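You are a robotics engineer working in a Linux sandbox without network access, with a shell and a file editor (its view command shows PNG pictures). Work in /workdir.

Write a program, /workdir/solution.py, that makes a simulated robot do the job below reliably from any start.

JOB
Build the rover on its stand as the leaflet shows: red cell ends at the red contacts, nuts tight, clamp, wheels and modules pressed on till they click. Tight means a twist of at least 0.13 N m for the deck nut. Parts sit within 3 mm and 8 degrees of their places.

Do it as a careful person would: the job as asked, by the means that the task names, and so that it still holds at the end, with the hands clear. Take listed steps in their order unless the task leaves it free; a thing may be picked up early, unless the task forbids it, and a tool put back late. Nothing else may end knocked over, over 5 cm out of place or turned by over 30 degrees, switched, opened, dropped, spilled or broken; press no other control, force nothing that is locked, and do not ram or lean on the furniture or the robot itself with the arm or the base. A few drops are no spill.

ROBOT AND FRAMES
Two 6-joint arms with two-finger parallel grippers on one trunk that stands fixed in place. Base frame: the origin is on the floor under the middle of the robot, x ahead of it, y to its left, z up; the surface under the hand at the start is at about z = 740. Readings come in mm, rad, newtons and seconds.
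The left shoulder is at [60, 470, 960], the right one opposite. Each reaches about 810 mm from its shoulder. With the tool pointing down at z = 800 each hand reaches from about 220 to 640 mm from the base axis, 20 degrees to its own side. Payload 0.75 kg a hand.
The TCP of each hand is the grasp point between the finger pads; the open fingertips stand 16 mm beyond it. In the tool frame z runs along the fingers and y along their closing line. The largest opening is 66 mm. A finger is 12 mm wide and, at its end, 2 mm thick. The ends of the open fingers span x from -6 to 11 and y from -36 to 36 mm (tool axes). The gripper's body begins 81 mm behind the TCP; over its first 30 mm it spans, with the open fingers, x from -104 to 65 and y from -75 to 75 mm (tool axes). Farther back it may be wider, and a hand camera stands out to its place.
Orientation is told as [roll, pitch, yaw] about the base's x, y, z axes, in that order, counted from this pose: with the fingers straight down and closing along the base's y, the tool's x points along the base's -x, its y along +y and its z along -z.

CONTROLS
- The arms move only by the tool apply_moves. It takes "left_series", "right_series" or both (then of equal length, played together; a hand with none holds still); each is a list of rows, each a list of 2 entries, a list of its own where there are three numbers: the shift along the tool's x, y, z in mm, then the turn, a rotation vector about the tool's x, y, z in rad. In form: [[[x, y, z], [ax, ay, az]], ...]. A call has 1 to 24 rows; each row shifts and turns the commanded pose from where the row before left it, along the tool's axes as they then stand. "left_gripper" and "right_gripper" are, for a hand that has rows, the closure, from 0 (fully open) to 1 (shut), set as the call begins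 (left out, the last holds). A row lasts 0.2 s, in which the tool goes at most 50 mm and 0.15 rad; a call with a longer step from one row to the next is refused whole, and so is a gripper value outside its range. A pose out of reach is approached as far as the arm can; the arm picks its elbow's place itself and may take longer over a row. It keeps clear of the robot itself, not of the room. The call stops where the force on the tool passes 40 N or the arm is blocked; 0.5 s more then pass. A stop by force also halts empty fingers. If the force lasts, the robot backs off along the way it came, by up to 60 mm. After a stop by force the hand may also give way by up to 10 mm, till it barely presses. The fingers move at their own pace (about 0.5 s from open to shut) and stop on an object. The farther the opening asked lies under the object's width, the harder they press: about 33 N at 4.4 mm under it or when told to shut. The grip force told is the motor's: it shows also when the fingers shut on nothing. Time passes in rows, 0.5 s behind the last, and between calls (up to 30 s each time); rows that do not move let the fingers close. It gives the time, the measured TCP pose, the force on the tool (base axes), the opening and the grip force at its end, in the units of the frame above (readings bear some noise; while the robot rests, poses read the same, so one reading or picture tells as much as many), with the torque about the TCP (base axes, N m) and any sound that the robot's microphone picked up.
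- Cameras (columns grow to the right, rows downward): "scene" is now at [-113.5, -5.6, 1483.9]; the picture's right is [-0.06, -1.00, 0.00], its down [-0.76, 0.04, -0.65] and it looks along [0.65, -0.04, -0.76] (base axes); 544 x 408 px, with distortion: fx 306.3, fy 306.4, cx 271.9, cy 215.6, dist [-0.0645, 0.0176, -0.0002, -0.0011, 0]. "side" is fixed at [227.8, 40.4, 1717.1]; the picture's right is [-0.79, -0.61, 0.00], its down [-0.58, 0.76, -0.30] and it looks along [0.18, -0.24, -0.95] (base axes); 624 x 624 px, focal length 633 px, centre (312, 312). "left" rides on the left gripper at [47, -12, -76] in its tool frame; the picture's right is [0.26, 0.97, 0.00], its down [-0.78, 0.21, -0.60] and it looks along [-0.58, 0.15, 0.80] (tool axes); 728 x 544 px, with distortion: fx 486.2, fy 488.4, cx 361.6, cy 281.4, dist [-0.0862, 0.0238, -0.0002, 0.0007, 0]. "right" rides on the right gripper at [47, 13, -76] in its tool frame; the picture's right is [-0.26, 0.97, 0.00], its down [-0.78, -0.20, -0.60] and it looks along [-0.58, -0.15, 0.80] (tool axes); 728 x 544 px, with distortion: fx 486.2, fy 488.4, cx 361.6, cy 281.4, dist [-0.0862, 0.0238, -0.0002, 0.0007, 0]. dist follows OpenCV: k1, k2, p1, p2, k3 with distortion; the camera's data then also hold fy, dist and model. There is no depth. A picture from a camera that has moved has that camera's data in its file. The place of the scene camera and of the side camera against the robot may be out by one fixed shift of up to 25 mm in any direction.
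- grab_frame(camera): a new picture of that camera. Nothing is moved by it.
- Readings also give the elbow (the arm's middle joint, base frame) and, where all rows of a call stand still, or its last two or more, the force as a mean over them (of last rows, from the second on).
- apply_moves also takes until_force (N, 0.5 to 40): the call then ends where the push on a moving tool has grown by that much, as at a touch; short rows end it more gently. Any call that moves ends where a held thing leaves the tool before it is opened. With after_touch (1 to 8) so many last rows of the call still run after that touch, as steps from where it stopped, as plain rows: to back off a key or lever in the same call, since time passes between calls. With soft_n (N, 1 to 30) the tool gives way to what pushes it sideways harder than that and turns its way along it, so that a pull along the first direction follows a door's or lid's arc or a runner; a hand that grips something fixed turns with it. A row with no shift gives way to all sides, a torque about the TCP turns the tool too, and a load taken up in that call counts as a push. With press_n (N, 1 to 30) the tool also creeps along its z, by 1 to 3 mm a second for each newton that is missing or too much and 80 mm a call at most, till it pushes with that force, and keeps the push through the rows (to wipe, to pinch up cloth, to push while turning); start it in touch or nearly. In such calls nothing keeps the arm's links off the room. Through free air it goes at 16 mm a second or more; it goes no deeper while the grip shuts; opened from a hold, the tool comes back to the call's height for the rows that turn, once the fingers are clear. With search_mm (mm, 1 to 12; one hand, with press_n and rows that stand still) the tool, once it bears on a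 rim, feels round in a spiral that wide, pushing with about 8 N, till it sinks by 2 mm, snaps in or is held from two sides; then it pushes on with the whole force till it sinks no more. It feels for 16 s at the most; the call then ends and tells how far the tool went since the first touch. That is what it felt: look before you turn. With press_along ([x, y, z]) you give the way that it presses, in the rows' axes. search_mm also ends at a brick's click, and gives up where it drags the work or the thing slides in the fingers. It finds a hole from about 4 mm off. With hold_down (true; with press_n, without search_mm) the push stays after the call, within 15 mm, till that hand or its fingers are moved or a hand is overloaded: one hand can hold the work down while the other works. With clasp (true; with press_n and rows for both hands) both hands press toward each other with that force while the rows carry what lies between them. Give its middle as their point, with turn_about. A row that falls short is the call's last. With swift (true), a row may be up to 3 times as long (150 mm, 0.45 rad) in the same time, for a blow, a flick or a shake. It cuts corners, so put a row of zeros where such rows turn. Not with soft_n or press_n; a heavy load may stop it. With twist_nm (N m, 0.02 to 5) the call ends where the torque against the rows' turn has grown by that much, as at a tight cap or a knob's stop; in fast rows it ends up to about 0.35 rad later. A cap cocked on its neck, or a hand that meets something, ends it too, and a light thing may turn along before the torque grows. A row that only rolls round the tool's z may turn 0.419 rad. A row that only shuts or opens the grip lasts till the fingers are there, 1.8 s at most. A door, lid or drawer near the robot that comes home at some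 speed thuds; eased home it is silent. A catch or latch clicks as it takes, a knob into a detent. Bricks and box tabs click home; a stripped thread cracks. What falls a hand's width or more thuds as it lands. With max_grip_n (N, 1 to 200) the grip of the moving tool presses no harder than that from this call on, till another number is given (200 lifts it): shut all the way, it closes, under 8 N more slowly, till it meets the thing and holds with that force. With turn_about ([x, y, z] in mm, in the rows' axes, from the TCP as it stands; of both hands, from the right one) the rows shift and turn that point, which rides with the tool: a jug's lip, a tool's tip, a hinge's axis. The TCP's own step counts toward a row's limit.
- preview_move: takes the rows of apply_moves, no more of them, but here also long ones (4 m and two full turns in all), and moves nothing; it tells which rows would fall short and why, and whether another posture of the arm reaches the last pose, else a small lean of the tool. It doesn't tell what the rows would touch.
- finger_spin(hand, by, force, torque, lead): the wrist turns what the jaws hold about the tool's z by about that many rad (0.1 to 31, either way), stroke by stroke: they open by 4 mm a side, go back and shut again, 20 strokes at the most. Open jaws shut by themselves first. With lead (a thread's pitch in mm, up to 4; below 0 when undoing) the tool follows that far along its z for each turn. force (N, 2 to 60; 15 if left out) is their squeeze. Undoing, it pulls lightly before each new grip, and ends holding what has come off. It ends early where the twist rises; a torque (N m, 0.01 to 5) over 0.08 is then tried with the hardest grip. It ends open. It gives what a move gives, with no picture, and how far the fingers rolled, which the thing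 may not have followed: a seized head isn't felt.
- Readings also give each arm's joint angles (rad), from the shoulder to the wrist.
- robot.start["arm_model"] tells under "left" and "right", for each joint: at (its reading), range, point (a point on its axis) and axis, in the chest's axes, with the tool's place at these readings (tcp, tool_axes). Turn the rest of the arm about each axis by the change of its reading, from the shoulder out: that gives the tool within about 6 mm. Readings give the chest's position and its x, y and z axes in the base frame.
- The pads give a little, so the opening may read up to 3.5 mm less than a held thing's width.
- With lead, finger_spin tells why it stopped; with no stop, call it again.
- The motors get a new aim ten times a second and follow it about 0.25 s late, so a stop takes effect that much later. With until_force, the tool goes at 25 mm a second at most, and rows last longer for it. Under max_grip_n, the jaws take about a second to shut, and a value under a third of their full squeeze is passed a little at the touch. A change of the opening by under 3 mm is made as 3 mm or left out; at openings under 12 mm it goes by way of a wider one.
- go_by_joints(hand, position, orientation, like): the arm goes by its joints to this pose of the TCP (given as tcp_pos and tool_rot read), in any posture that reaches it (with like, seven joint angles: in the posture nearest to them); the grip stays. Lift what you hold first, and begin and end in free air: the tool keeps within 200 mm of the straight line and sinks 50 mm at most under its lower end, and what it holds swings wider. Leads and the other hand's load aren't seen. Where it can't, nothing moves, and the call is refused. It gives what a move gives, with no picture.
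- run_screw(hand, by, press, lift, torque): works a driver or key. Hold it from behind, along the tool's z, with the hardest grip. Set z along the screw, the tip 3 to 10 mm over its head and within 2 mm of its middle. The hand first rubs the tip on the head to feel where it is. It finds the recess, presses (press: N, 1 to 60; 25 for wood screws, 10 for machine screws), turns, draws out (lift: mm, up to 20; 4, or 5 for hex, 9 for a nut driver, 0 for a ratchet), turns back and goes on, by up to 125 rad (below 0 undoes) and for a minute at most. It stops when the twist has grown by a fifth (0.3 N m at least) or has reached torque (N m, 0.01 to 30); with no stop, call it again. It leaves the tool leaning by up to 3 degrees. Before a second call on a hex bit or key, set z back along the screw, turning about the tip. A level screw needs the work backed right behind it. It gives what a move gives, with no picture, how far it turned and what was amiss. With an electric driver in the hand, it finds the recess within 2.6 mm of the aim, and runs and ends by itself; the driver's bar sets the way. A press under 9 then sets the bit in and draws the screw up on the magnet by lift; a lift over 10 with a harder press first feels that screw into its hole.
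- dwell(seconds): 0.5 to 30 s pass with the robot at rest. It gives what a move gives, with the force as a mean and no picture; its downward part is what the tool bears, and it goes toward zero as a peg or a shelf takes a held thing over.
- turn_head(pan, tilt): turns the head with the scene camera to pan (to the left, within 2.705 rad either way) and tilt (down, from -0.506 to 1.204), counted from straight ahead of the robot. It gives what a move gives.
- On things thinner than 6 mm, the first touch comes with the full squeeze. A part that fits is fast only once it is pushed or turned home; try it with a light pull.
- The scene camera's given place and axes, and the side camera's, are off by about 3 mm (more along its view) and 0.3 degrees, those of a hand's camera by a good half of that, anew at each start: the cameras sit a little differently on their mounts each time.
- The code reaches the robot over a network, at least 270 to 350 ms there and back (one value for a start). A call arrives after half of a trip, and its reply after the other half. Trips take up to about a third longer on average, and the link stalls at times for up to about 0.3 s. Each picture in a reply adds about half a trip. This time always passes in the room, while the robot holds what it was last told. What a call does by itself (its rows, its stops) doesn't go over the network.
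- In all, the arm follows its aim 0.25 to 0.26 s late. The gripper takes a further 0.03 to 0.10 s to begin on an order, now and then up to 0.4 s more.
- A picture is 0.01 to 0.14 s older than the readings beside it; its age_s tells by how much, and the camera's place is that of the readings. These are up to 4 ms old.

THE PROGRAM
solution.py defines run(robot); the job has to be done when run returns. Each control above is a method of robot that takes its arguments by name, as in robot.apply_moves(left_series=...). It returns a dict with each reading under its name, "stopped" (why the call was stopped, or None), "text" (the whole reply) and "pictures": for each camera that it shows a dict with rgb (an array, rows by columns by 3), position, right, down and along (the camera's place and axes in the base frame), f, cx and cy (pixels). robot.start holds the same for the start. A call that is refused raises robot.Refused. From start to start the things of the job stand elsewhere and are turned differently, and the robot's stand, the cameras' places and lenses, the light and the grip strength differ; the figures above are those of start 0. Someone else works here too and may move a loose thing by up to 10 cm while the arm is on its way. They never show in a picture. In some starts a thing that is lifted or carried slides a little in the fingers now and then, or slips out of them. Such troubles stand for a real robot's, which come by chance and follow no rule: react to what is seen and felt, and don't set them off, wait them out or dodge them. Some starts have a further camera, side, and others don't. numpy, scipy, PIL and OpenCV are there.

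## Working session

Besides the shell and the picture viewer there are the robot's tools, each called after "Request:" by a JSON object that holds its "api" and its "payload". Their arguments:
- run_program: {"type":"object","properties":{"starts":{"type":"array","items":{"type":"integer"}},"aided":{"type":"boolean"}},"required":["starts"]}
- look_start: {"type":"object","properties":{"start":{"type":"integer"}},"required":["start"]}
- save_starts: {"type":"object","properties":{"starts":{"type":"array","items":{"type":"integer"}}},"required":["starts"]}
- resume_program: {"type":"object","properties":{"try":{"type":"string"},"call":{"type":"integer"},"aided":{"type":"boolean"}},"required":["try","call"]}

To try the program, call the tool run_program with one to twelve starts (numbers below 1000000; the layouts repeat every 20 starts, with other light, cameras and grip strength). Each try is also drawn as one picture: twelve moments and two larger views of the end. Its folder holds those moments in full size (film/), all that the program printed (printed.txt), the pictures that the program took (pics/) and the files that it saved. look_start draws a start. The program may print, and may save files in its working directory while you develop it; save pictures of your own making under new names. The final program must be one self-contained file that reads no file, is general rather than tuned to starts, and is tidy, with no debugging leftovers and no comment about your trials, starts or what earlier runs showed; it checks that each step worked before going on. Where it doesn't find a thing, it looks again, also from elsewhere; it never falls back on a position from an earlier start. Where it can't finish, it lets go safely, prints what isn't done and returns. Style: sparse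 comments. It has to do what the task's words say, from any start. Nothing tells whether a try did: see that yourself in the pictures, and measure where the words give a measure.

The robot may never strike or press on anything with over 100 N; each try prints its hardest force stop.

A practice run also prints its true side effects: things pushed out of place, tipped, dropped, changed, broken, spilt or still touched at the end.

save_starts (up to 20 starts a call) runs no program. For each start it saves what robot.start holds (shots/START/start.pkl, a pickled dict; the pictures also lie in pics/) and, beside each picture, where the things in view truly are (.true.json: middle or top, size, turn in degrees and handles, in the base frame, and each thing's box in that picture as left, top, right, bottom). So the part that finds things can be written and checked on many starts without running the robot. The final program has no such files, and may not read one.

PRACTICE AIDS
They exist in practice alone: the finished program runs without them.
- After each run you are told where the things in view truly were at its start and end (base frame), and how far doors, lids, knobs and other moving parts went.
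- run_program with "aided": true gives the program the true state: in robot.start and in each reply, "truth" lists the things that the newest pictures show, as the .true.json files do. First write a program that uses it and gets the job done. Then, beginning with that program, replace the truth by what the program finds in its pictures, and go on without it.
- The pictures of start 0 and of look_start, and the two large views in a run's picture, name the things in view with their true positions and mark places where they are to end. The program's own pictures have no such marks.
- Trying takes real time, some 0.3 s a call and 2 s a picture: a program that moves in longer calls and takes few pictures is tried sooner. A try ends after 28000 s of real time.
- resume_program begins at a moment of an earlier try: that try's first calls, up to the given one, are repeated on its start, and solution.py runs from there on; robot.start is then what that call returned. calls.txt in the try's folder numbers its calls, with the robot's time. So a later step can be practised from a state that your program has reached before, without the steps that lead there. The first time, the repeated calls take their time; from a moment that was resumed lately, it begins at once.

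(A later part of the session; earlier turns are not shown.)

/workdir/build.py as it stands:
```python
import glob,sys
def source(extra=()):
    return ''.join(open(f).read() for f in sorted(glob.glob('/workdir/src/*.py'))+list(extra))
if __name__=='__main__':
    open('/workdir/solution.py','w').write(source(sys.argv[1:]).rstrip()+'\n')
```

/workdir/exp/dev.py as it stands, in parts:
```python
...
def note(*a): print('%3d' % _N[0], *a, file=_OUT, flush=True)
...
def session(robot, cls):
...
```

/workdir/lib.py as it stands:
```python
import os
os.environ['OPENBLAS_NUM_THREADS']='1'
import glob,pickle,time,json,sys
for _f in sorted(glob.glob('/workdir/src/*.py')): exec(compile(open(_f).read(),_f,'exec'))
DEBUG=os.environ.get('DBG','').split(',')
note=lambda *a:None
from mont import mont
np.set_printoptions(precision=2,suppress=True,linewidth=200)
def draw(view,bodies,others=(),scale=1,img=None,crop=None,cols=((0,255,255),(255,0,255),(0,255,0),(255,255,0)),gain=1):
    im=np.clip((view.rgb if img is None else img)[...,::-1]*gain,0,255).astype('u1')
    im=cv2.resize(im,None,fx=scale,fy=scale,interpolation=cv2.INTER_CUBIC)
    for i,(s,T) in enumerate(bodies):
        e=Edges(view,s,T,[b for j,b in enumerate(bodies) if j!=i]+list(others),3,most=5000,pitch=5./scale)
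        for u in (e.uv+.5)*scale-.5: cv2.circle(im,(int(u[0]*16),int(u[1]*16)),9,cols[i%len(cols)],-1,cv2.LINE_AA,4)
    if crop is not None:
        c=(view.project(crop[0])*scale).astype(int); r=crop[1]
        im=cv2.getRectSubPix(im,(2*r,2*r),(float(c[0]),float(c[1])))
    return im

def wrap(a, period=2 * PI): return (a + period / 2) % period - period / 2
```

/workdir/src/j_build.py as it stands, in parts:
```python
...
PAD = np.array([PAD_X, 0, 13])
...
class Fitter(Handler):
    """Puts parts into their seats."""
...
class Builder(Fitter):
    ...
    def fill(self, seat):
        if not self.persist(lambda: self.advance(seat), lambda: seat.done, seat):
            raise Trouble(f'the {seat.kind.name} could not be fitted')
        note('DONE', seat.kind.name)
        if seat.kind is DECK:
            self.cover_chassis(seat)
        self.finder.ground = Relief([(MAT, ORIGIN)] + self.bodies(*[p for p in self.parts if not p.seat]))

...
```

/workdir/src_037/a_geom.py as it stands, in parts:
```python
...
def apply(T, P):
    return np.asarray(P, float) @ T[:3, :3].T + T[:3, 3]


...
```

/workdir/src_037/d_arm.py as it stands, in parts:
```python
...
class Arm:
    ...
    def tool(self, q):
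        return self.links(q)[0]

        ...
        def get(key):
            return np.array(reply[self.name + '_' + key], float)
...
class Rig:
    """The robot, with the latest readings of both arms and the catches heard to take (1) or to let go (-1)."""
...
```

```bash
cd /workdir && grep -n -B8 -A3 "closed" runs/042_start705/out.txt | sed -n 1,80p; ls runs/042_start705 | head; sed -n 1,60p show.py
```

```text
451-535 load 70 0.50 0.50 [-0.21 -0.13 -0.18 -0.04  0.2  -0.01] [-0.16 -0.12 -0.29 -0.13  1.63 -0.05]
452-535 seated True (np.float64(-1.2632935614589513), array([-0.08, -0.22,  0.  ])) [-6.1 -4.7  3.5]
453-539     look 531 0.79 900 0.52 [ 0.68 -0.37  0.    0.    0.    9.53]
454-539 inspect (83, np.float64(0.41), array([-0.18,  0.29,  0.  , -1.64, -0.19, -0.  ])) (71, np.float64(0.49), array([-0.16,  0.3 , -0.07, -9.13, -6.12, -0.02]))
455-539 stroke plan right 20 [-0.09  0.38 -0.92]
456-542     look 311 0.85 66 0.79 [ 0.57 -0.34  0.    0.    0.    9.84]
457-544     look 871 0.61 832 0.61 [ 0.63 -0.31  0.    0.    0.   10.73]
458-544 gauge 218 0.52 [ 0.36 -0.13  0.29]
459:551   closed [-1.11 -0.67 -4.61]
460-552   pressed [-0.64 -0.41 -1.2 ] 2.0 [6.9 3.4 2. ]
461-553   pressed [-0.43 -0.26 -1.24] 2.0 [6.8 4.1 3.4]
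462-554   pressed [-0.81 -0.22 -1.36] 2.0 [7.8 6.  0.5]
--
477-569   pressed [-1.21 -0.39 -1.56] 1.0 [-3.3 -3.8  0.6]
478-570   pressed [-1.16 -0.28 -1.59] 1.0 [-4.9 -5.5  2.2]
479-571 stroke 19 8 [-1.47 -0.14 -6.31] twist 0.019 w 21.3 [1.9 3.6 4.6]
480-572 TROUBLE the fingers came off the nut 
481-574 stroke plan right 21 [-0.11  0.47 -0.88]
482-578     look 295 0.76 67 0.76 [-0.   -0.41  0.   -0.    0.    4.85]
483-581     look 836 0.61 828 0.61 [ 0.05 -0.34  0.   -0.    0.    3.45]
484-581 gauge 216 0.51 [0.08 0.03 0.06]
485:590   closed [ 0.04  0.44 -0.24]
486-591   pressed [ 0.29  0.1  -0.01] 2.0 [5.6 2.8 2. ]
487-592   pressed [ 0.22  0.01 -0.24] 2.0 [5.4 2.7 2.6]
488-593   pressed [ 0.24  0.3  -0.1 ] 2.0 [4.3 1.4 1.6]
--
499-604   pressed [-0.21  0.08 -0.56] 2.0 [-2.1 -3.3  2.1]
500-605   pressed [-0.31 -0.02 -0.53] 2.0 [-2.7 -1.5  1.1]
501-606   pressed [-0.41  0.11 -0.51] 2.0 [-2.2 -2.8  2.1]
502-607   pressed [-0.28  0.31 -0.35] 2.0 [-2.2 -3.2  1.1]
503-608   pressed [-0.3   0.34 -0.35] 2.0 [-3.4 -4.5  1.6]
504-609   pressed [-0.45  0.39 -0.38] 2.0 [-4.2 -5.2  2. ]
505-610   pressed [-0.66  0.34 -0.26] 2.0 [-4.8 -5.2  1.7]
506-611 stroke 20 8 [-0.31  0.44 -0.16] twist 0.037 w 21.3 [-5.  -5.2 -0.3]
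507:618   closed [ 0.8  -0.89  0.79]
508-619   pressed [ 0.65  0.11 -0.03] 2.0 [5.3 2.9 2.5]
509-620   pressed [ 0.59  0.2  -0.13] 2.0 [4.1 1.5 3.2]
510-621   pressed [ 0.45  0.17 -0.25] 2.0 [3.6 1.3 2.2]
--
580-755 load 58 0.04 0.44 [-0.44  0.05 -0.26  0.04 -0.28  0.02] [ -1.61   0.17  -1.5    0.04 -15.14   0.03]
581-755 seated True (np.float64(0.5843963900716602), array([-0.04, -0.38,  0.  ])) [3.7 3.9 0.1]
582-759     look 701 0.70 900 0.57 [ -0.39  -0.26  -0.     0.     0.   -11.97]
583-759 inspect (93, np.float64(0.51), array([ 0.08, -0.08, -0.06, -2.57,  4.11,  0.  ])) (94, np.float64(0.6), array([  0.04,  -0.11,  -0.11, -21.9 ,  48.41,   0.37]))
584-759 stroke plan right 16 [-0.    0.64 -0.76]
585-764     look 12 0.86 239 0.59 [ -0.33  -0.38  -0.     0.     0.   -12.74]
586-767     look 762 0.62 44 0.85 [ -0.39  -0.33  -0.     0.     0.   -10.67]
587-767 gauge 211 0.49 [ 0.06 -0.32  0.25]
588:776   closed [-0.66 -3.15 -5.93]
589-777   pressed [-0.51  0.1  -0.37] 2.0 [8.2 5.6 0.2]
590-778   pressed [-0.58  0.1  -0.48] 2.0 [7.6 5.6 0.7]
591-779   pressed [-0.65  0.09 -0.43] 2.0 [6.5 4.9 0.9]
--
602-790   pressed [-1.33  0.23 -0.78] 2.0 [-3.5 -5.2  3.8]
603-791   pressed [-1.42  0.74 -0.98] 2.0 [-6.6 -7.6  5. ]
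604-792 stroke 15 8 [-4.49  0.95 -6.98] twist -0.016 w 20.8 [3.4 5.4 3.7]
605-793 TROUBLE the fingers came off the nut 
606-795 stroke plan right 16 [-0.    0.64 -0.76]
607-799     look 18 0.87 245 0.59 [ -0.87  -0.28  -0.     0.     0.   -10.49]
608-801     look 790 0.63 85 0.78 [-0.88 -0.44 -0.    0.    0.   -8.65]
609-801 gauge 219 0.47 [ 0.11  0.15 -0.06]
610:810   closed [ 0.01 -0.93 -1.9 ]
611-811   pressed [ 0.11  0.16 -0.14] 2.0 [5.3 1.7 3. ]
612-812   pressed [ 0.13  0.24 -0.13] 2.0 [4.3 1.6 2.2]
613-813   pressed [ 0.1   0.29 -0.35] 2.0 [2.6 0.  3.1]
--
619-819   pressed [-0.17  0.43 -0.84] 2.0 [-2.8 -3.6  3.5]
620-820   pressed [-0.21  0.28 -0.8 ] 2.0 [-1.9 -2.4  3.1]
621-821   pressed [-0.13  0.28 -0.7 ] 2.0 [-1.7 -2.9  3.9]
622-822   pressed [-0.48  0.34 -0.73] 2.0 [-0.6 -2.4  2.5]
623-823   pressed [-0.39  0.37 -1.05] 2.0 [-1.  -3.2  3.4]
624-824   pressed [-0.52  0.16 -0.71] 2.0 [-1.4 -3.1  3.8]
625-825   pressed [-0.53  0.34 -0.96] 2.0 [-3.3 -5.1  3.6]
626-826 stroke 15 8 [-1.25  0.5  -2.93] twist -0.025 w 21.1 [-1.6 -2.2  2.6]
627:833   closed [-0.28 -2.42 -4.31]
628-834   pressed [-0.06  0.57 -0.61] 2.0 [8.1 5.9 0. ]
629-835   pressed [ 0.1   0.08 -0.56] 2.0 [ 5.1  4.4 -0.1]
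630-836   pressed [-0.02  0.26 -0.77] 2.0 [5.7 3.6 0.6]
--
641-847   pressed [-1.37  0.41 -1.02] 1.0 [-2.  -3.6  0.5]
642-848   pressed [-1.46  0.4  -1.08] 1.0 [-2.8 -5.3  1.3]
calls.txt
film
film.png
out.txt
pics
printed.txt
solution.py
state_0.pkl
state_1.pkl
state_10.pkl
"""show.py RUN call... [-z zoom] [-r radius] [-n (no overlay too)] [-a at kind]"""
from lib import *
import argparse
KINDS={k.name:k for k in KIT}
def logs(run):
    d=sorted(glob.glob('/workdir/runs/%s*'%run))[0]; out={}
    with open(d+'/views.log','rb') as f:
        while True:
            try: r=pickle.load(f)
            except EOFError: break
            out[r['call']]=r
    pics=sorted(p for p in glob.glob(d+'/pics/*.png') if not os.path.basename(p).startswith('000') and ('left' in p or 'right' in p))
    pics.sort(key=lambda p:int(os.path.basename(p).split('_')[0]))
    skip=max(range(len(pics)-len(out)+1),key=lambda k:(sum(r['hand'] in os.path.basename(p) for r,p in zip(out.values(),pics[k:])),k))
    for r,p in zip(out.values(),pics[skip:]): r['pic']=p
    return out
def view_of(r):
    j=json.load(open(r['pic'][:-4]+'.json')); j['rgb']=cv2.imread(r['pic'])[...,::-1]
    v=View(j); v.T=r['T']; v.raw=j['rgb']
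    for hull, side in itertools.product(FINGER_HULLS, BOTH):
        P = (np.array(hull) + [0, r['width'] / 2, 0]) * [1, side, 1]
        P = (P[:, None, None] + (P[:, None] - P[:, None, None]) * np.linspace(0, 1, 8)[:, None]).reshape(-1, 3)
        o = cv2.convexHull(np.clip(v.pixel(apply(inv(r['mount']), P)), -9000, 9000).astype(np.int32))
        cv2.fillConvexPoly(v.free, o, 0); cv2.polylines(v.free, [o], True, 0, 14)
    return v
def bodies_of(r): return [(KINDS[n].shape,T) for n,T,_ in r['parts']]
def state(run,tag):
    import lib
    g=lib.__dict__
    if '_U' not in g:
        keep=g['note']; exec(open('/workdir/exp/dev.py').read(),g); g['note']=lambda *a:print(*a) if g.get('LOUD') else None
    u=g['_U'](open(sorted(glob.glob('/workdir/runs/%s*'%run))[0]+'/state_%s.pkl'%tag,'rb')); u.robot=None
    g.setdefault('Worker',g['Builder']); w,S,n=u.load(); w.chassis.kind=BODY; w.finder.table=getattr(w,'_table',ORIGIN); w.seats=S
    return w,S,n
if __name__=='__main__':
    a=argparse.ArgumentParser(); a.add_argument('run'); a.add_argument('calls',type=int,nargs='+'); a.add_argument('-z',type=float,default=1); a.add_argument('-r',type=int,default=0)
    a.add_argument('-n',action='store_true'); a.add_argument('-p',action='store_true'); a.add_argument('-c',type=int,default=2); a.add_argument('-g',type=float,default=1); a.add_argument('-a',type=float,nargs=3); a=a.parse_args()
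    L=logs(a.run); ims=[]
    for c in a.calls:
        r=L[c]; v=view_of(r); B=[(MAT,ORIGIN),(CHASSIS,r.get('chassis',ORIGIN))]+([(KINDS[r['load'][0]].shape,r['load'][1])] if r['load'] else [])
        B+=[b for b in bodies_of(r) if norm(v.project(b[1][:3,3])-v.middle)<600 and apply(inv(v.T),b[1][:3,3])[2]>30]
        crop=(np.array(a.a) if a.a else apply(r['tool'],[3,0,12]),a.r) if a.r else None
        if a.n or a.p: ims.append(draw(v,[],scale=a.z,img=v.raw,crop=crop,gain=a.g))
        if not a.p: ims.append(draw(v,B,scale=a.z,img=v.raw,crop=crop,gain=a.g,cols=[(0,255,255),(0,255,255),(255,0,255) if r['load'] else (0,255,0)]+[(0,255,0)]*30))
    mont(ims,'/workdir/tmp/m.png',a.c,1)
```

```bash
cd /workdir && cat exp/dev.py exp/r2.py
```

```text
import os, pickle, time, traceback, json
np.set_printoptions(precision=2, suppress=True, linewidth=220)
_T0 = time.time(); _OUT = open('out.txt', 'w') if 'runs' in os.getcwd() else None; _N = [0, 0]
def note(*a): print('%3d' % _N[0], *a, file=_OUT, flush=True)
_NAMED = {k: v for k, v in globals().items() if isinstance(v, (Kind, Shape))}
_NAMED.update({k + '.shape': v.shape for k, v in _NAMED.items() if isinstance(v, Kind)})
class _P(pickle.Pickler):
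    def persistent_id(self, o):
        if isinstance(o, _Spy): return 'robot'
        if isinstance(o, Finder): return 'finder'
        if isinstance(o, type) and o.__name__ in globals(): return 'class ' + o.__name__
        for k, v in _NAMED.items():
            if v is o: return k
class _U(pickle.Unpickler):
    def persistent_load(self, k):
        if k == 'robot': return self.robot
        if k == 'finder': return Finder()
        return globals()[k[6:]] if k.startswith('class ') else _NAMED[k]
class _Spy:
    def __init__(self, robot): self.r = robot; self.start = robot.start; self.Refused = robot.Refused; self.truth = None
    def __getattr__(self, name):
        def f(**k):
            r = getattr(self.r, name)(**k); _N[0] += 1
            if name == 'grab_frame': self.truth = r.get('truth')
            if r.get('stopped') or 'heard' in r['text']: note('  >>', name, r.get('stopped'), [l for l in r['text'].splitlines() if 'heard' in l])
            odd = [l for l in r['text'].splitlines() if re.search('short|measured|reach|could|block', l)]
            if odd and not r.get('stopped'): note('  ?>', odd)
            return r
        return f
def save(w, S, tag):
    w._relief = (None, None); w._table = w.finder.table
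    with open('state_%s.pkl' % tag, 'wb') as f: _P(f).dump((w, S, _N[0]))
    note('== saved', tag, 'call', _N[0], 'real %.0f' % (time.time() - _T0), 'cpu %.0f' % time.process_time())
_look = Bench.look
def _logged(self, hand, first=False):
    v = _look(self, hand, first); f = v.__dict__.pop('fit')
    if self.parts or f[0].share < .45: note('    look', *['%d %.2f' % (g.count, g.share) for g in f], change(ORIGIN, self.chassis.T) * [1, 1, 1, 1e3, 1e3, 1e3])
    v.call = _N[0]
    with open('views.log', 'ab') as o: pickle.dump(dict(call=_N[0], hand=hand.arm.name, T=v.T, tool=hand.tool(), width=hand.arm.width, load=hand.load and (hand.load.kind.name, hand.held), parts=[(p.kind.name, p.T, bool(p.seat)) for p in self.parts if p is not hand.load], truth=self.rig.robot.truth, base=hand.base, chassis=self.chassis.T, mount=hand.mount), o)
    return v
Bench.look = _logged
def session(robot, cls):
    spy = _Spy(robot); cfg = json.load(open('/workdir/exp/cfg.json'))
    if cfg.get('resume'):
        u = _U(open('/workdir/runs/%s/state_%s.pkl' % tuple(cfg['resume']), 'rb')); u.robot = spy; w, S, _N[0] = u.load()
        w.finder.table = getattr(w, '_table', ORIGIN)
        w.finder.ground = Relief([(MAT, ORIGIN)] + w.bodies(*[p for p in w.parts if not p.seat]))
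        for h in w.hands:
            if not hasattr(h, 'centre'): h.centre, h.meetings = ORIGIN, [0.]; h.anchor = h.anchor[0], h.anchor[1] @ h.mount
        w.stuck = False
        for old, new in zip(S, seats()):
            if not hasattr(old, 'idle'): old.idle, old.strokes = [0.], 0
            for k in ('entry', 'tip', 'push', 'slant', 'inside', 'mark'): setattr(old, k, getattr(new, k))
    else:
        w = cls(Rig(spy)); S = w.seats; w.begin()
        for p in w.parts: note(p.kind.name, '%.2f' % p.merit, p.T[:3, 3], p.T[2, :3])
        note('missing', [k.name for k in w.missing()]); save(w, S, 's')
    return w, cfg
def flip_test(w, kind, ups=(-1, 1)):
    part = min([p for p in w.parts if p.kind is kind], key=lambda p: abs(p.T[0, 3] + 50))
    for up in ups:
        def now(): return min([p for p in w.parts if p.kind is kind], key=lambda p: norm(p.T[:3, 3] - now.at))
        now.at = part.T[:3, 3]
        def one():
            p = now(); relief = w.relief(p)
            goal = [T for spot in parking_spots(relief, kind, [w.hands[1].shoulder]) for T in laid(relief, kind, spot, [rx(PI * (up < 0))])][0]
            m = w.plan(p, goal)
            if not m: raise Trouble('no plan')
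            w.pick(p, m); now.at = m.end[:3, 3]; w.set_down(m.hand, m.end); note('FLIP', p.T[:3, 3], p.T[2, :3])
        note('FLIPPED', up, w.persist(one, lambda: now().T[2, 2] * up > .9)); part = now()

def wrap(a, period=2 * PI): return (a + period / 2) % period - period / 2
_plan = Handler.plan
def _planned(self, part, *a):
    m = _plan(self, part, *a)
    note('plan', part.kind.name, *((m.hand.arm.name, m.final, plan_carry.note, m.twist, (m.start @ (G := grasps_of(part.kind).poses[m.grasp]))[:3, 2], (m.end @ G)[:3, 2], m.end[:3, 3], G[:3, 3]) if m else ()))
    return m
Handler.plan = _planned


_run, _fill, _begin = run, Builder.fill, Builder.begin
def _filled(w, seat):
    _fill(w, seat); save(w, w.seats, w.seats.index(seat))
def _begun(w):
    _begin(w)
    for p in w.parts: note(p.kind.name, '%.2f' % p.merit, p.T[:3, 3], p.T[2, :3])
    note('missing', [k.name for k in w.missing()]); save(w, w.seats, 's')
    if int(os.getcwd().split('start')[-1]) in json.load(open('/workdir/exp/cfg.json')).get('flip', []): flip_test(w, NUT, (-1,))
Builder.fill, Builder.begin = _filled, _begun
_print = print
def print(*a, **k):
    _print(*a, **k)
    if not k and not str(a[0]).startswith('Once'): note('PRINT', *a)
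def run(robot):
    try: _run(_Spy(robot))
    except Exception: note(traceback.format_exc())
_plan2 = Handler.plan
def _balked(w, part, *a):
    want = json.load(open('/workdir/exp/cfg.json')).get('balk', {}).get(os.getcwd().split('start')[-1])
    if want and part.kind.name == want[0] and sum(s.done for s in w.seats) == want[1]:
        w.x0 = getattr(w, 'x0', w.hands[0].shoulder[0])
        if w.hands[0].shoulder[0] < w.x0 + 25: note('BALK'); return None
    return _plan2(w, part, *a)
Handler.plan = _balked
```

```bash
cd /workdir && sed -n 1,5p runs/042_start705/calls.txt | cut -c1-400; sed -n 766,780p runs/042_start705/calls.txt | cut -c1-500
```

```text
1 1.3 s go_by_joints
2 3.9 s apply_moves
3 4.9 s go_by_joints
4 7.8 s apply_moves
5 9.2 s turn_head
766 1369.1 s apply_moves
767 1369.4 s grab_frame
768 1370.9 s apply_moves
769 1372.4 s apply_moves
770 1373.4 s apply_moves
771 1374.4 s apply_moves
772 1375.5 s apply_moves
773 1376.5 s apply_moves
774 1377.6 s apply_moves
775 1378.8 s apply_moves
776 1381.2 s apply_moves
777 1382.5 s apply_moves
778 1383.5 s apply_moves
779 1384.5 s apply_moves
780 1385.6 s apply_moves
```

```bash
cd /workdir && cat exp/r1.py; grep "== saved" runs/042_start705/out.txt; cat src/f_world.py | sed -n 1,110p
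```

```text
def run(robot):
    try:
        w, cfg = session(robot, Builder); S = w.seats
        if int(os.getcwd().split('start')[-1]) in cfg.get('flip', []): return flip_test(w, NUT)
        for i in cfg.get('steps', range(20)):
            if i == 0 and w.overreach():
                note('overreach', w.overreach()); w.persist(w.draw_near, lambda: not w.overreach()); w.parts = []; w.survey(); save(w, S, 'h')
            if i < 0: continue
            try: w.fill(S[i]); w.audit()
            except Trouble as e:
                note('GAVE UP', e)
                if not cfg.get('goon'): break
            save(w, S, i)
        note('offset', w.offset(), 'centres', [h.centre[1, 3] for h in w.hands]); w.finish(); note('left', [s.kind.name for s in S if not s.done])
    except Exception: note(traceback.format_exc())
 63 == saved s call 63 real 213 cpu 32
 96 == saved 0 call 96 real 281 cpu 37
133 == saved 1 call 133 real 344 cpu 42
173 == saved 2 call 173 real 420 cpu 50
212 == saved 3 call 212 real 487 cpu 55
256 == saved 4 call 256 real 571 cpu 60
296 == saved 5 call 296 real 628 cpu 64
337 == saved 6 call 337 real 684 cpu 67
374 == saved 7 call 374 real 720 cpu 70
408 == saved 8 call 408 real 750 cpu 73
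441 == saved 9 call 441 real 780 cpu 76
473 == saved 10 call 473 real 805 cpu 79
506 == saved 11 call 506 real 845 cpu 87
728 == saved 12 call 728 real 1168 cpu 93
1006 == saved 13 call 1006 real 1568 cpu 100
1183 == saved 14 call 1183 real 1857 cpu 105
1359 == saved 15 call 1359 real 2155 cpu 111
1416 == saved 16 call 1416 real 2218 cpu 121
1453 == saved 17 call 1453 real 2264 cpu 128
1513 == saved 18 call 1513 real 2322 cpu 138
1574 == saved 19 call 1574 real 2382 cpu 147


# ---------------------------------------------------------------- what is known of the bench

FINGER_HULLS = ([(x, y, 19.5) for x in (-3, 7.5) for y in (0, 2)] + [(x, y, -45) for x in (-17, 19.5) for y in (3, 32)],
                [(x, y, z) for x, z in ((18, -31), (41.5, -64), (-20, -62), (-15, -31)) for y in (3, 40)])


class Hand:
    """An arm as it truly stands in the station's frame.

    A Kalman filter learns from the arm's pictures where its base stands, how its camera is mounted, and how its
    joints differ from their readings: by an offset, by the load and by the angle. The rest is a passing error.
    Where the fingers meet is learnt from the parts that they hold.
    """
    BASE, PASSING, MOUNT, OFFSET, LOAD, GAIN = range(6)
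    MIDDLE = np.array([0, .8, 1, 0, 1.3, 0])
    REST = spread(.15, .0008)

    def __init__(self, arm, picture, base):
        self.arm, self.side, self.base = arm, arm.side, base
        self.told_mount = inv(arm.tool(arm.q)) @ View(picture).T
        self.errors, self.seen_at, self.meetings, self.centre = np.zeros((6, 6)), arm.q, [0.], ORIGIN
        self.cov = block_diag(spread([15, 15, 6], [.008, .008, .03]), self.REST, spread([1.2, 1.2, 1.8], .003),
                              spread(.02, .045), spread(.002, .002), spread(.002, .002))
        self.load = self.grip = self.first_grip = self.pinch = self.anchor = None
        self.idle = arm.joints(pose([270, 440 * arm.side, 1030], DOWN))[0]

    def bend(self, q):
        e = self.errors
        return e[self.OFFSET] + e[self.LOAD] * self.arm.weight_torque(q) + e[self.GAIN] * (q - self.MIDDLE)

    def tool(self, q=None):
        q = self.arm.q if q is None else q
        return self.base @ self.arm.tool(q + self.bend(q)) @ step(self.errors[self.PASSING]) @ self.centre

    @property
    def mount(self):
        return inv(self.centre) @ self.told_mount @ step(self.errors[self.MOUNT])

    def joints(self, T):
        ideal = self.arm.joints(inv(self.base) @ T @ inv(step(self.errors[self.PASSING]) @ self.centre))[0]
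        return ideal - self.bend(ideal - self.bend(ideal))

    def recentre(self, aside):
        self.meetings.append(self.centre[1, 3] + aside)
        self.centre = pose(np.median(self.meetings) * EY)

    @property
    def shoulder(self):
        return apply(self.base, self.arm.shoulder)

    @property
    def held(self):
        return self.tool() @ self.grip

    def view(self, picture):
        view = View(picture)
        q = self.arm.q = self.arm.joints(view.T @ inv(self.told_mount))[0]
        keep = np.exp(-np.abs(q - self.seen_at) @ LEVER / 150)
        fade = np.repeat([1, keep, 1, 1, 1, 1], 6)
        self.errors[self.PASSING] *= keep
        self.cov *= np.outer(fade, fade)
        self.cov[6:12, 6:12] += (1.1 - keep ** 2) * self.REST
        view.T, self.seen_at = self.tool() @ self.mount, q
        for hull, side in itertools.product(FINGER_HULLS, BOTH):
            P = (np.array(hull) + [0, self.arm.width / 2, 0]) * [1, side, 1]
            P = (P[:, None, None] + (P[:, None] - P[:, None, None]) * np.linspace(0, 1, 8)[:, None]).reshape(-1, 3)
            outline_ = cv2.convexHull(np.clip(view.pixel(apply(inv(self.mount), P)), -9000, 9000).astype(np.int32))
            cv2.fillConvexPoly(view.free, outline_, 0)
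            cv2.polylines(view.free, [outline_], True, 0, 14)
        return view

    def effects(self):
        """How each error moves the station as the camera sees it."""
        q, tool = self.arm.q, self.tool()
        J = adjoint(self.base) @ self.arm.jacobian(q + self.bend(q), np.zeros(3))
        return -np.hstack([np.eye(6), adjoint(tool), adjoint(tool @ self.mount), J,
                           J * self.arm.weight_torque(q), J * (q - self.MIDDLE)])

    def doubt(self):
        H = self.effects()
        return H @ self.cov @ H.T

    def learn(self, view, station, info):
        H, S = self.effects(), self.doubt()
        gain, camera = self.cov @ H.T @ np.linalg.inv(S), inv(station) @ view.T
        self.cov -= gain @ (S - np.linalg.inv(np.linalg.inv(S) + info)) @ gain.T
        for _ in range(3):
            self.errors += (gain @ change(np.eye(4), self.tool() @ self.mount @ inv(camera))).reshape(6, 6)
            self.base, self.errors[self.BASE] = step(self.errors[self.BASE]) @ self.base, 0
        view.T = self.tool() @ self.mount

    def drift(self):
        """The level motion of the table against the station since the anchor (joint angles, camera pose) was set."""
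        now, then = self.tool(self.anchor[0]) @ self.mount, self.anchor[1]
        turn = rz(heading((now @ inv(then))[:, 0]))
        return pose((now[:3, 3] - turn @ then[:3, 3]) * [1, 1, 0], turn)

    def unsettle(self, shift):
        """Allows for the station having slid."""
        self.cov[:6, :6] += sliding(shift, 200)


@lru_cache(maxsize=60)
def heights(shape, placed):
    """Lowest corner and cells of a placed shape's height map, at 1 mm."""
    T = np.frombuffer(placed).reshape(4, 4)
    P, scene = apply(T, shape.hull), Scene([(shape, T)])
    low = np.maximum(np.floor(P[:, :2].min(0)), Relief.CORNER).astype(int)
```

```bash
cd /workdir && grep -n "def plan_stroke" -A45 src/g_plan.py; sed -n 1,60p src/g_plan.py
```

```text
208:def plan_stroke(hands, relief, centre):
209-    """The hand, and the tool poses about a nut's centre, of the best clockwise stroke."""
210-    options, count = [], round(2 * PI / STRIDE)
211-    for hand, tilt, side, dip in itertools.product(hands, np.arange(0, 1.15, .1), BOTH, (4.2, 2.3)):
212-        R = ry(side * tilt) @ DOWN
213-        grip = pose((2.4 * np.sin(tilt) - dip) * EZ - R @ [PAD_X - side * min(11 * tilt, PAD_X), 0, 16], R)
214-        tools = np.array([pose(centre, rz(-a)) @ grip for a in np.arange(count) * STRIDE])
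215-        cost = strain(hand, tools)
216-        cost[crowding(relief, tools, 22, 29) > 0] = np.inf
217-        q = hand.arm.joints(inv(hand.base) @ tools)[0]
218-        open_ = (cost < np.inf) & (np.abs(q - np.roll(q, 1, 0)).max(1) < .45)
219-        for first in np.flatnonzero(open_ & ~np.roll(open_, 1)):
220-            k = (first + np.arange(np.argmin(np.roll(open_, -first)))) % count
221-            if len(k) > 3:
222-                options.append((2.5 / (len(k) - 1) / STRIDE + 2 * tilt + .3 * cost[k].mean() - .1 * side - .3 * dip, hand,
223-                                pose(-centre) @ tools[k]))
224-    if not options:
225-        raise Trouble('no way to turn a nut')
226-    return min(options, key=lambda o: o[0])[1:]
227-
228-
229-LOOKS = np.array([rz(lean) @ ry(tilt) @ rz(roll - lean) @ DOWN for tilt in np.arange(5) * .22
230-                  for lean in np.arange(16 if tilt else 1) * PI / 8 for roll in np.arange(12) * PI / 6])
231-
232-
233-def plan_look(hands, relief, point, distance, along=-EZ):
234-    """The hand and the tool pose that show a point best from a distance."""
235-    options = []
236-    for hand in hands:
237-        tools = np.tile(np.eye(4), (len(LOOKS), 1, 1))
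238-        aim = apply(hand.mount, np.array([0, .07, 1]) * distance)
239-        tools[:, :3, :3], tools[:, :3, 3] = LOOKS, point - LOOKS @ aim
240-        cost = strain(hand, tools) + 5 * np.arccos((LOOKS @ hand.mount[:3, 2] @ unit(along)).clip(-1, 1)) ** 2
241-        cost += .15 * np.abs(hand.arm.joints(inv(hand.base) @ tools)[0] - hand.arm.q).max(1)
242-        k = np.flatnonzero(cost < np.inf)
243-        cost[k[crowding(relief, tools[k], WIDEST, WIDEST, 1) > -15]] = np.inf
244-        options.append((cost.min(), hand, tools[cost.argmin()]))
245-    cost, hand, tool = min(options, key=lambda o: o[0])
246-    if cost == np.inf:
247-        raise Trouble('no pose to look from')
248-    return hand, tool
249-
250-
251-def plan_route(hand, relief, goal):
252-    """Joint angles to pass on the way to a tool pose, clear of everything."""
253-    def raised(T, height):


# ---------------------------------------------------------------- planning

PAD_X = 3.3
FINGER = np.array([[-81, -20, 20, 16, 36], [-60, -26, 33, 6, 29], [-45, -22, 27, 4.5, 24], [0, -7.5, 13.7, 0, 7.8],
                   [16, -2.4, 9, 0, 2]])
PALM = [((-21, 21), (-76, 76), (-112, -79)), ((-36, 32), (-36, 36), (-150, -104)), ((45, 65), (-23, 23), (-92, -73)),
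        ((-114, -62), (-23, 23), (-143, -102)), ((-32, 32), (-32, 32), (-235, -150))]
DEPTHS = {6: 0., 10: .1, 13: .6, 15: 1.6}
HEADROOM = np.array([0, 1.2, 3, 4, 6, 12])
REGRASP, STRIDE = 4., PI / 28
Move = namedtuple('Move', 'hand grasp twist start end final')


def spaced(low, high, pitch):
    return np.linspace(low, high, int(np.ceil((high - low) / pitch)) + 1)


@lru_cache(maxsize=None)
def gripper(inner, outer):
    """Points on the gripper while it opens from one width to another, and the relief layer that each is tried on."""
    rows = []
    for z in (16, 13, 10, 6, 2, -2, -7, -12, -20, -28, -36, -45, -53, -60, -70, -80):
        x0, x1, y0, y1 = (np.interp(z, FINGER[:, 0], column) for column in FINGER.T[1:])
        rows += [(x, side * y, z, 1 if z > -15 else 3) for x in spaced(x0, x1, 3.2 if z > -15 else 11)
                 for y in (y0 + inner / 2, y1 + outer / 2) for side in BOTH]
    for spans in PALM:
        P = np.array(list(itertools.product(*[spaced(*s, 22) for s in spans])))
        rows += [(*p, 4) for p in P[((P == P.min(0)) | (P == P.max(0))).sum(1) > 1]]
    rows = np.array(rows, np.float32)
    return rows[:, :3], rows[:, 3].astype(int)


@lru_cache(maxsize=None)
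def jaws(width):
    """The ends of the two fingers, as stacks of boxes."""
    solids = []
    for z, side in itertools.product(range(-42, 16, 4), BOTH):
        x0, x1, y0, y1 = (np.interp(z, FINGER[:, 0], column) for column in FINGER.T[1:])
        solids += box((x0, x1), (side * (y0 + width / 2), side * (y1 + width / 2)), around(z, 2), BLACK)
    return Shape(solids)


def carried(tools, P):
    return P @ tools[:, :3, :3].transpose(0, 2, 1).astype(np.float32) + tools[:, None, :3, 3].astype(np.float32)


def crowding(relief, tools, inner, outer, roomy=0):
    """How deep the gripper, with its margins, dips into things at each tool pose; negative where it is clear."""
    P, layer = gripper(round(inner), round(outer))
    dips = [np.zeros(0)]
    for first in range(0, len(tools), 500):
        X = carried(tools[first:first + 500], P)
        dips.append((relief.under(X, layer + roomy) + HEADROOM[layer + roomy] - X[..., 2]).max(1))
    return np.concatenate(dips)


def strain(hand, tools, spare=.03):
    """How awkward tool poses are for an arm; infinite out of its reach."""
```

```bash
cd /workdir && cat > exp/r3.py <<'EOF'


def run(robot):
    try:
        w, cfg = session(robot, Builder); S = w.seats
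        call = Rig.call
        def traced(rig, control, **k):
            r = call(rig, control, **k); h = w.active; a = h.arm
            if traced.on: note('      ~', control[:5], apply(h.tool(), PAD), a.force, 'w%.1f' % a.width, 'dq', (a.q - traced.q) * 1e3, 'band', a.band[:6] * 1e3, a.band[6:])
            traced.q = a.q
            return r
        traced.on = False; traced.q = w.active.arm.q; Rig.call = traced
        gauge, stroke = Fitter.gauge, Fitter.stroke
        def gauged(*a):
            gauge(*a); traced.on = True
        def stroked(self, hand, tools, *a):
            note('      target', apply(tools[0], PAD)); stroked.n += 1
            if stroked.n > cfg.get('strokes', 3): raise SystemExit
            return stroke(self, hand, tools, *a)
        stroked.n = 0; Fitter.gauge, Fitter.stroke = gauged, stroked
        for i in cfg['steps']: w.fill(S[i])
    except SystemExit: pass
    except Exception: note(traceback.format_exc())
EOF
echo '{"resume": ["042_start705", 12], "steps": [13], "strokes": 4}' > exp/cfg.json; python3 build.py exp/dev.py exp/r3.py
```

```text
(no output)
```

Request:
{"api": "resume_program", "payload": {"try": "042_start705", "call": 728, "aided": true}}

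```text
start 705: the program ran to its end; ended at 1467 s after 97 calls; force stops 0; side effects: none; picture: runs/043_start705/film.png
truly, at the start (base frame, mm): gear motor middle [446.0, 109.0, 759.0], turned 167.0 degrees; rover cell middle [526.0, 110.0, 757.0], turned 24.0 degrees; gear motor middle [446.0, -189.0, 759.0], turned 12.0 degrees; rover cell middle [566.0, 110.0, 757.0], turned -156.0 degrees; deck spacer middle [349.0, -282.0, 765.0], turned 175.0 degrees; deck spacer middle [471.0, -382.0, 765.0], turned -39.0 degrees; deck spacer middle [408.0, -284.0, 765.0], turned 150.0 degrees; deck spacer middle [355.0, -419.0, 757.0], turned 131.0 degrees; rover deck middle [483.0, 235.0, 772.0], turned -90.0 degrees; rover wheel middle [372.0, 102.0, 774.0], turned 84.0 degrees; rover wheel middle [372.0, -182.0, 774.0], turned 97.0 degrees; motor clamp middle [560.0, -205.0, 753.0], turned -90.0 degrees; deck nut middle [465.0, -272.0, 754.0], turned -178.0 degrees; deck nut middle [450.0, -333.0, 754.0], turned 65.0 degrees; deck nut middle [364.0, -250.0, 754.0], turned -90.0 degrees; deck nut middle [342.0, -368.0, 754.0], turned 21.0 degrees
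truly, at the end (base frame, mm): gear motor middle [490.0, 10.0, 783.0], turned 90.0 degrees; rover cell middle [441.0, -40.0, 781.0], turned 180.0 degrees; gear motor middle [489.0, -89.0, 783.0], turned 90.0 degrees; rover cell middle [405.0, -39.0, 781.0], turned 0.0 degrees; deck spacer middle [535.0, -6.0, 789.0], turned -124.0 degrees; deck spacer middle [389.0, -83.0, 789.0], turned 52.0 degrees; deck spacer middle [535.0, -74.0, 789.0], turned -140.0 degrees; deck spacer middle [389.0, 5.0, 789.0], turned 70.0 degrees; rover deck middle [461.0, -40.0, 818.0], turned -90.0 degrees; rover wheel middle [506.0, 26.0, 783.0], turned 57.0 degrees; rover wheel middle [505.0, -105.0, 783.0], turned 93.0 degrees; motor clamp middle [505.0, -40.0, 799.0], turned -90.0 degrees; deck nut middle [534.0, -74.0, 815.0], turned 100.0 degrees; deck nut middle [450.0, -333.0, 754.0], turned 65.0 degrees; deck nut middle [535.0, -6.0, 819.0], turned 128.0 degrees; deck nut middle [342.0, -368.0, 754.0], turned 21.0 degrees
```

```bash
cd /workdir && grep -v pressed runs/043_start705/out.txt | sed -n '/stroke plan/,$p' | awk '/closed/{c=3} {if ($0 ~ /~/ && inlead) next; print} /closed/{inlead=1} /stroke 1/{inlead=0}' | cut -c1-260
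```

```text
761 stroke plan right 16 [-0.    0.64 -0.76]
766     look 0 0.00 301 0.59 [ -0.42  -0.26  -0.     0.     0.   -12.87]
768     look 793 0.62 81 0.80 [ -0.44  -0.34  -0.     0.     0.   -10.21]
768 gauge 222 0.47 [ 0.11 -0.25  0.2 ]
769       ~ apply [ 73.05  32.94 103.85] [-2.2 -1.7  0.4] w28.6 dq [-0.03  3.31  3.93  6.   -2.93 -4.56] band [0. 0. 0. 0. 0. 0.] [1.5  0.69 0.74 0.72 0.68 0.82]
770       ~ apply [73.1  33.04 82.5 ] [-1.8 -1.2  0.9] w28.6 dq [ -0.06  29.79  13.84  16.85 -32.12 -28.87] band [0. 0. 0. 0. 0. 0.] [1.5  0.69 0.74 0.72 0.68 0.82]
771       ~ apply [74.64 33.15 76.24] [1.9 0.3 2.1] w28.6 dq [  0.16   3.22  17.22   9.06 -28.61 -14.19] band [-0.32  0.4  -0.45 -0.19  5.45 -2.07] [1.5  0.71 0.73 0.72 0.68 0.82]
771       target [73.52 34.15 74.67]
772       ~ apply [73.51 32.58 71.73] [1.4 1.  2.2] w28.6 dq [  0.05   0.63  14.5    7.33 -10.89 -13.24] band [-0.11 -5.28  5.9   2.93 -1.93 -5.5 ] [1.5  0.74 0.63 0.72 0.7  0.82]
773       ~ apply [73.32 33.26 72.5 ] [-6.9 -4.2  0.6] w28.6 dq [  0.24   6.51 -16.45  -4.12  13.91   6.74] band [-0.18 -5.3   6.47  3.62 -2.28 -6.08] [1.5  0.74 0.63 0.72 0.7  0.82]
774       ~ apply [73.47 33.2  72.43] [-4.8 -2.3  0.6] w28.6 dq [ 0.04  0.34 -0.78 -1.21  0.02  3.97] band [-0.15 -4.72  7.59  3.73 -2.5  -4.78] [1.5  0.73 0.65 0.72 0.69 0.81]
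775       ~ apply [74.51 33.67 75.78] [-6.7 -4.7  0.5] w28.6 dq [ -0.5    0.69 -12.48  -3.96   8.76   9.86] band [-0.11 -5.21  8.86  3.98 -3.55 -5.54] [1.5  0.73 0.66 0.72 0.69 0.81]
776       ~ apply [74.42 33.48 75.87] [-1.4 -0.6 -0.5] w28.6 dq [-0.03  0.29 -1.59 -1.88  2.42  0.1 ] band [-0.12 -4.72  7.63  3.74 -2.95 -4.41] [1.5  0.73 0.65 0.72 0.69 0.81]
777       ~ apply [74.25 33.5  76.4 ] [-6.  -3.5 -0.1] w21.6 dq [ 1.07  0.41 -4.58 -6.51  4.44  2.05] band [-0.12 -4.72  7.63  3.74 -2.95 -4.41] [1.5  0.73 0.65 0.72 0.69 0.81]
777   closed [ 0.72 -0.65  1.74]
793 stroke 15 8 [-0.85  0.46  0.19] twist 0.062 w 21.6 [-1.3 -0.5  0.1]
794       ~ apply [74.74 32.39 74.32] [-6.2 -4.9  0.7] w28.6 dq [ -346.98   -71.83   145.    1356.59  -122.35 -2548.04] band [-0.12 -4.72  7.63  3.74 -2.95 -4.41] [1.5  0.73 0.65 0.72 0.69 0.81]
794       target [73.52 34.15 74.45]
795       ~ apply [74.71 33.24 73.91] [-2.2 -1.8  0.7] w28.6 dq [ 0.16  4.86 -7.18  2.64  3.41 -3.9 ] band [-0.12 -4.72  7.63  3.74 -2.95 -4.41] [1.5  0.73 0.65 0.72 0.69 0.81]
796       ~ apply [74.55 33.5  74.02] [-5.8 -3.3  1.2] w28.6 dq [ 0.48  0.   -0.34 -0.1  -0.05  6.55] band [ 0.16 -2.56  6.7  -0.9  -1.87 -4.13] [1.5  0.7  0.58 0.73 0.72 0.78]
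797       ~ apply [74.35 33.53 75.11] [-3.4 -2.1 -0.6] w28.6 dq [-0.02  0.06 -4.29 -1.94  5.67  3.71] band [ 0.16 -2.27  6.   -1.06 -1.6  -3.58] [1.5  0.7  0.58 0.73 0.72 0.76]
798       ~ apply [73.86 33.36 75.  ] [-2.6 -0.3 -0.7] w28.6 dq [-0.01  0.07 -0.23 -0.35  2.73  1.04] band [ 0.25 -1.95  5.28 -2.21 -1.8  -3.13] [1.5  0.7  0.58 0.64 0.74 0.76]
799       ~ apply [73.52 33.67 75.56] [ 0.9  0.4 -0.5] w28.6 dq [-0.1   0.94 -3.2   1.57  4.06 -1.44] band [ 0.25 -1.83  5.01 -2.27 -1.59 -3.03] [1.5  0.7  0.57 0.64 0.74 0.76]
800       ~ apply [73.57 33.92 75.93] [-2.4 -1.2 -1.2] w21.1 dq [ 0.98 -0.18 -1.73 -3.41  0.24  0.56] band [ 0.25 -1.83  5.01 -2.27 -1.59 -3.03] [1.5  0.7  0.57 0.64 0.74 0.76]
800   closed [ 0.05 -0.23  1.48]
816 stroke 15 8 [-0.21  0.56  0.98] twist 0.003 w 20.8 [-1.2 -4.1  0.1]
817       ~ apply [73.69 33.45 74.38] [-6.  -3.5  0.2] w28.9 dq [ -344.67   -74.83   157.91  1356.54  -127.07 -2531.03] band [ 0.25 -1.83  5.01 -2.27 -1.59 -3.03] [1.5  0.7  0.57 0.64 0.74 0.76]
817       target [73.52 34.15 74.24]
818       ~ apply [73.93 33.82 74.6 ] [-3.4 -6.3 -0.3] w21.1 dq [  343.85    60.95  -126.32 -1363.41   103.24  2549.39] band [ 0.25 -1.83  5.01 -2.27 -1.59 -3.03] [1.5  0.7  0.57 0.64 0.74 0.76]
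818 stroke 15 8 [-0.18  0.33  0.57] twist -0.064 w 21.1 [-3.4 -6.3 -0.3]
819       ~ apply [75.   33.04 74.46] [-6.5 -3.3  1.3] w28.9 dq [ -345.11   -56.39   116.09  1358.89   -98.26 -2542.13] band [ 0.25 -1.83  5.01 -2.27 -1.59 -3.03] [1.5  0.7  0.57 0.64 0.74 0.76]
819       target [73.52 34.15 74.02]
820       ~ apply [74.82 33.4  74.81] [-1.2 -0.1  0.1] w28.9 dq [ 0.27  0.64 -2.1   0.66  1.75 -0.37] band [ 0.25 -1.83  5.01 -2.27 -1.59 -3.03] [1.5  0.7  0.57 0.64 0.74 0.76]
821       ~ apply [75.43 35.24 78.68] [-3.2 -1.4  0. ] w28.9 dq [  0.38   0.34 -10.59   3.88   5.11  -5.57] band [ 0.26 -1.65  4.42 -2.45 -1.07 -1.84] [1.5  0.7  0.57 0.64 0.76 0.82]
822       ~ apply [73.94 34.04 72.62] [ 5.7  3.5 -1. ] w28.9 dq [  0.64  -0.15  19.23   3.31 -13.19 -16.95] band [-0.69 -0.56 -4.54 -1.06  6.17  2.25] [1.5  0.54 0.59 0.63 0.76 0.84]
823       ~ apply [73.76 33.96 72.68] [ 4.8  3.9 -1.5] w28.9 dq [ 0.12 -1.09  1.84  0.01 -0.59 -0.14] band [-0.4   0.4  -5.28 -3.25  5.81  0.62] [1.5  0.57 0.6  0.64 0.75 0.83]
824       ~ apply [70.58 34.76 69.87] [-4.1 -7.1  0.7] w21.1 dq [  347.33    64.63  -129.39 -1357.86   111.94  2553.6 ] band [-0.33  1.11 -5.83 -3.96  6.04  0.92] [1.5  0.59 0.6  0.64 0.75 0.83]
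824 stroke 15 8 [-3.53  1.27 -3.94] twist -0.045 w 21.1 [-4.1 -7.1  0.7]
825       ~ apply [74.02 34.17 74.38] [-6.1 -4.5  0.6] w28.9 dq [ -345.68   -67.12   126.62  1349.44  -110.92 -2532.63] band [-0.33  1.11 -5.83 -3.96  6.04  0.92] [1.5  0.59 0.6  0.64 0.75 0.83]
825       target [73.52 34.15 73.81]
```

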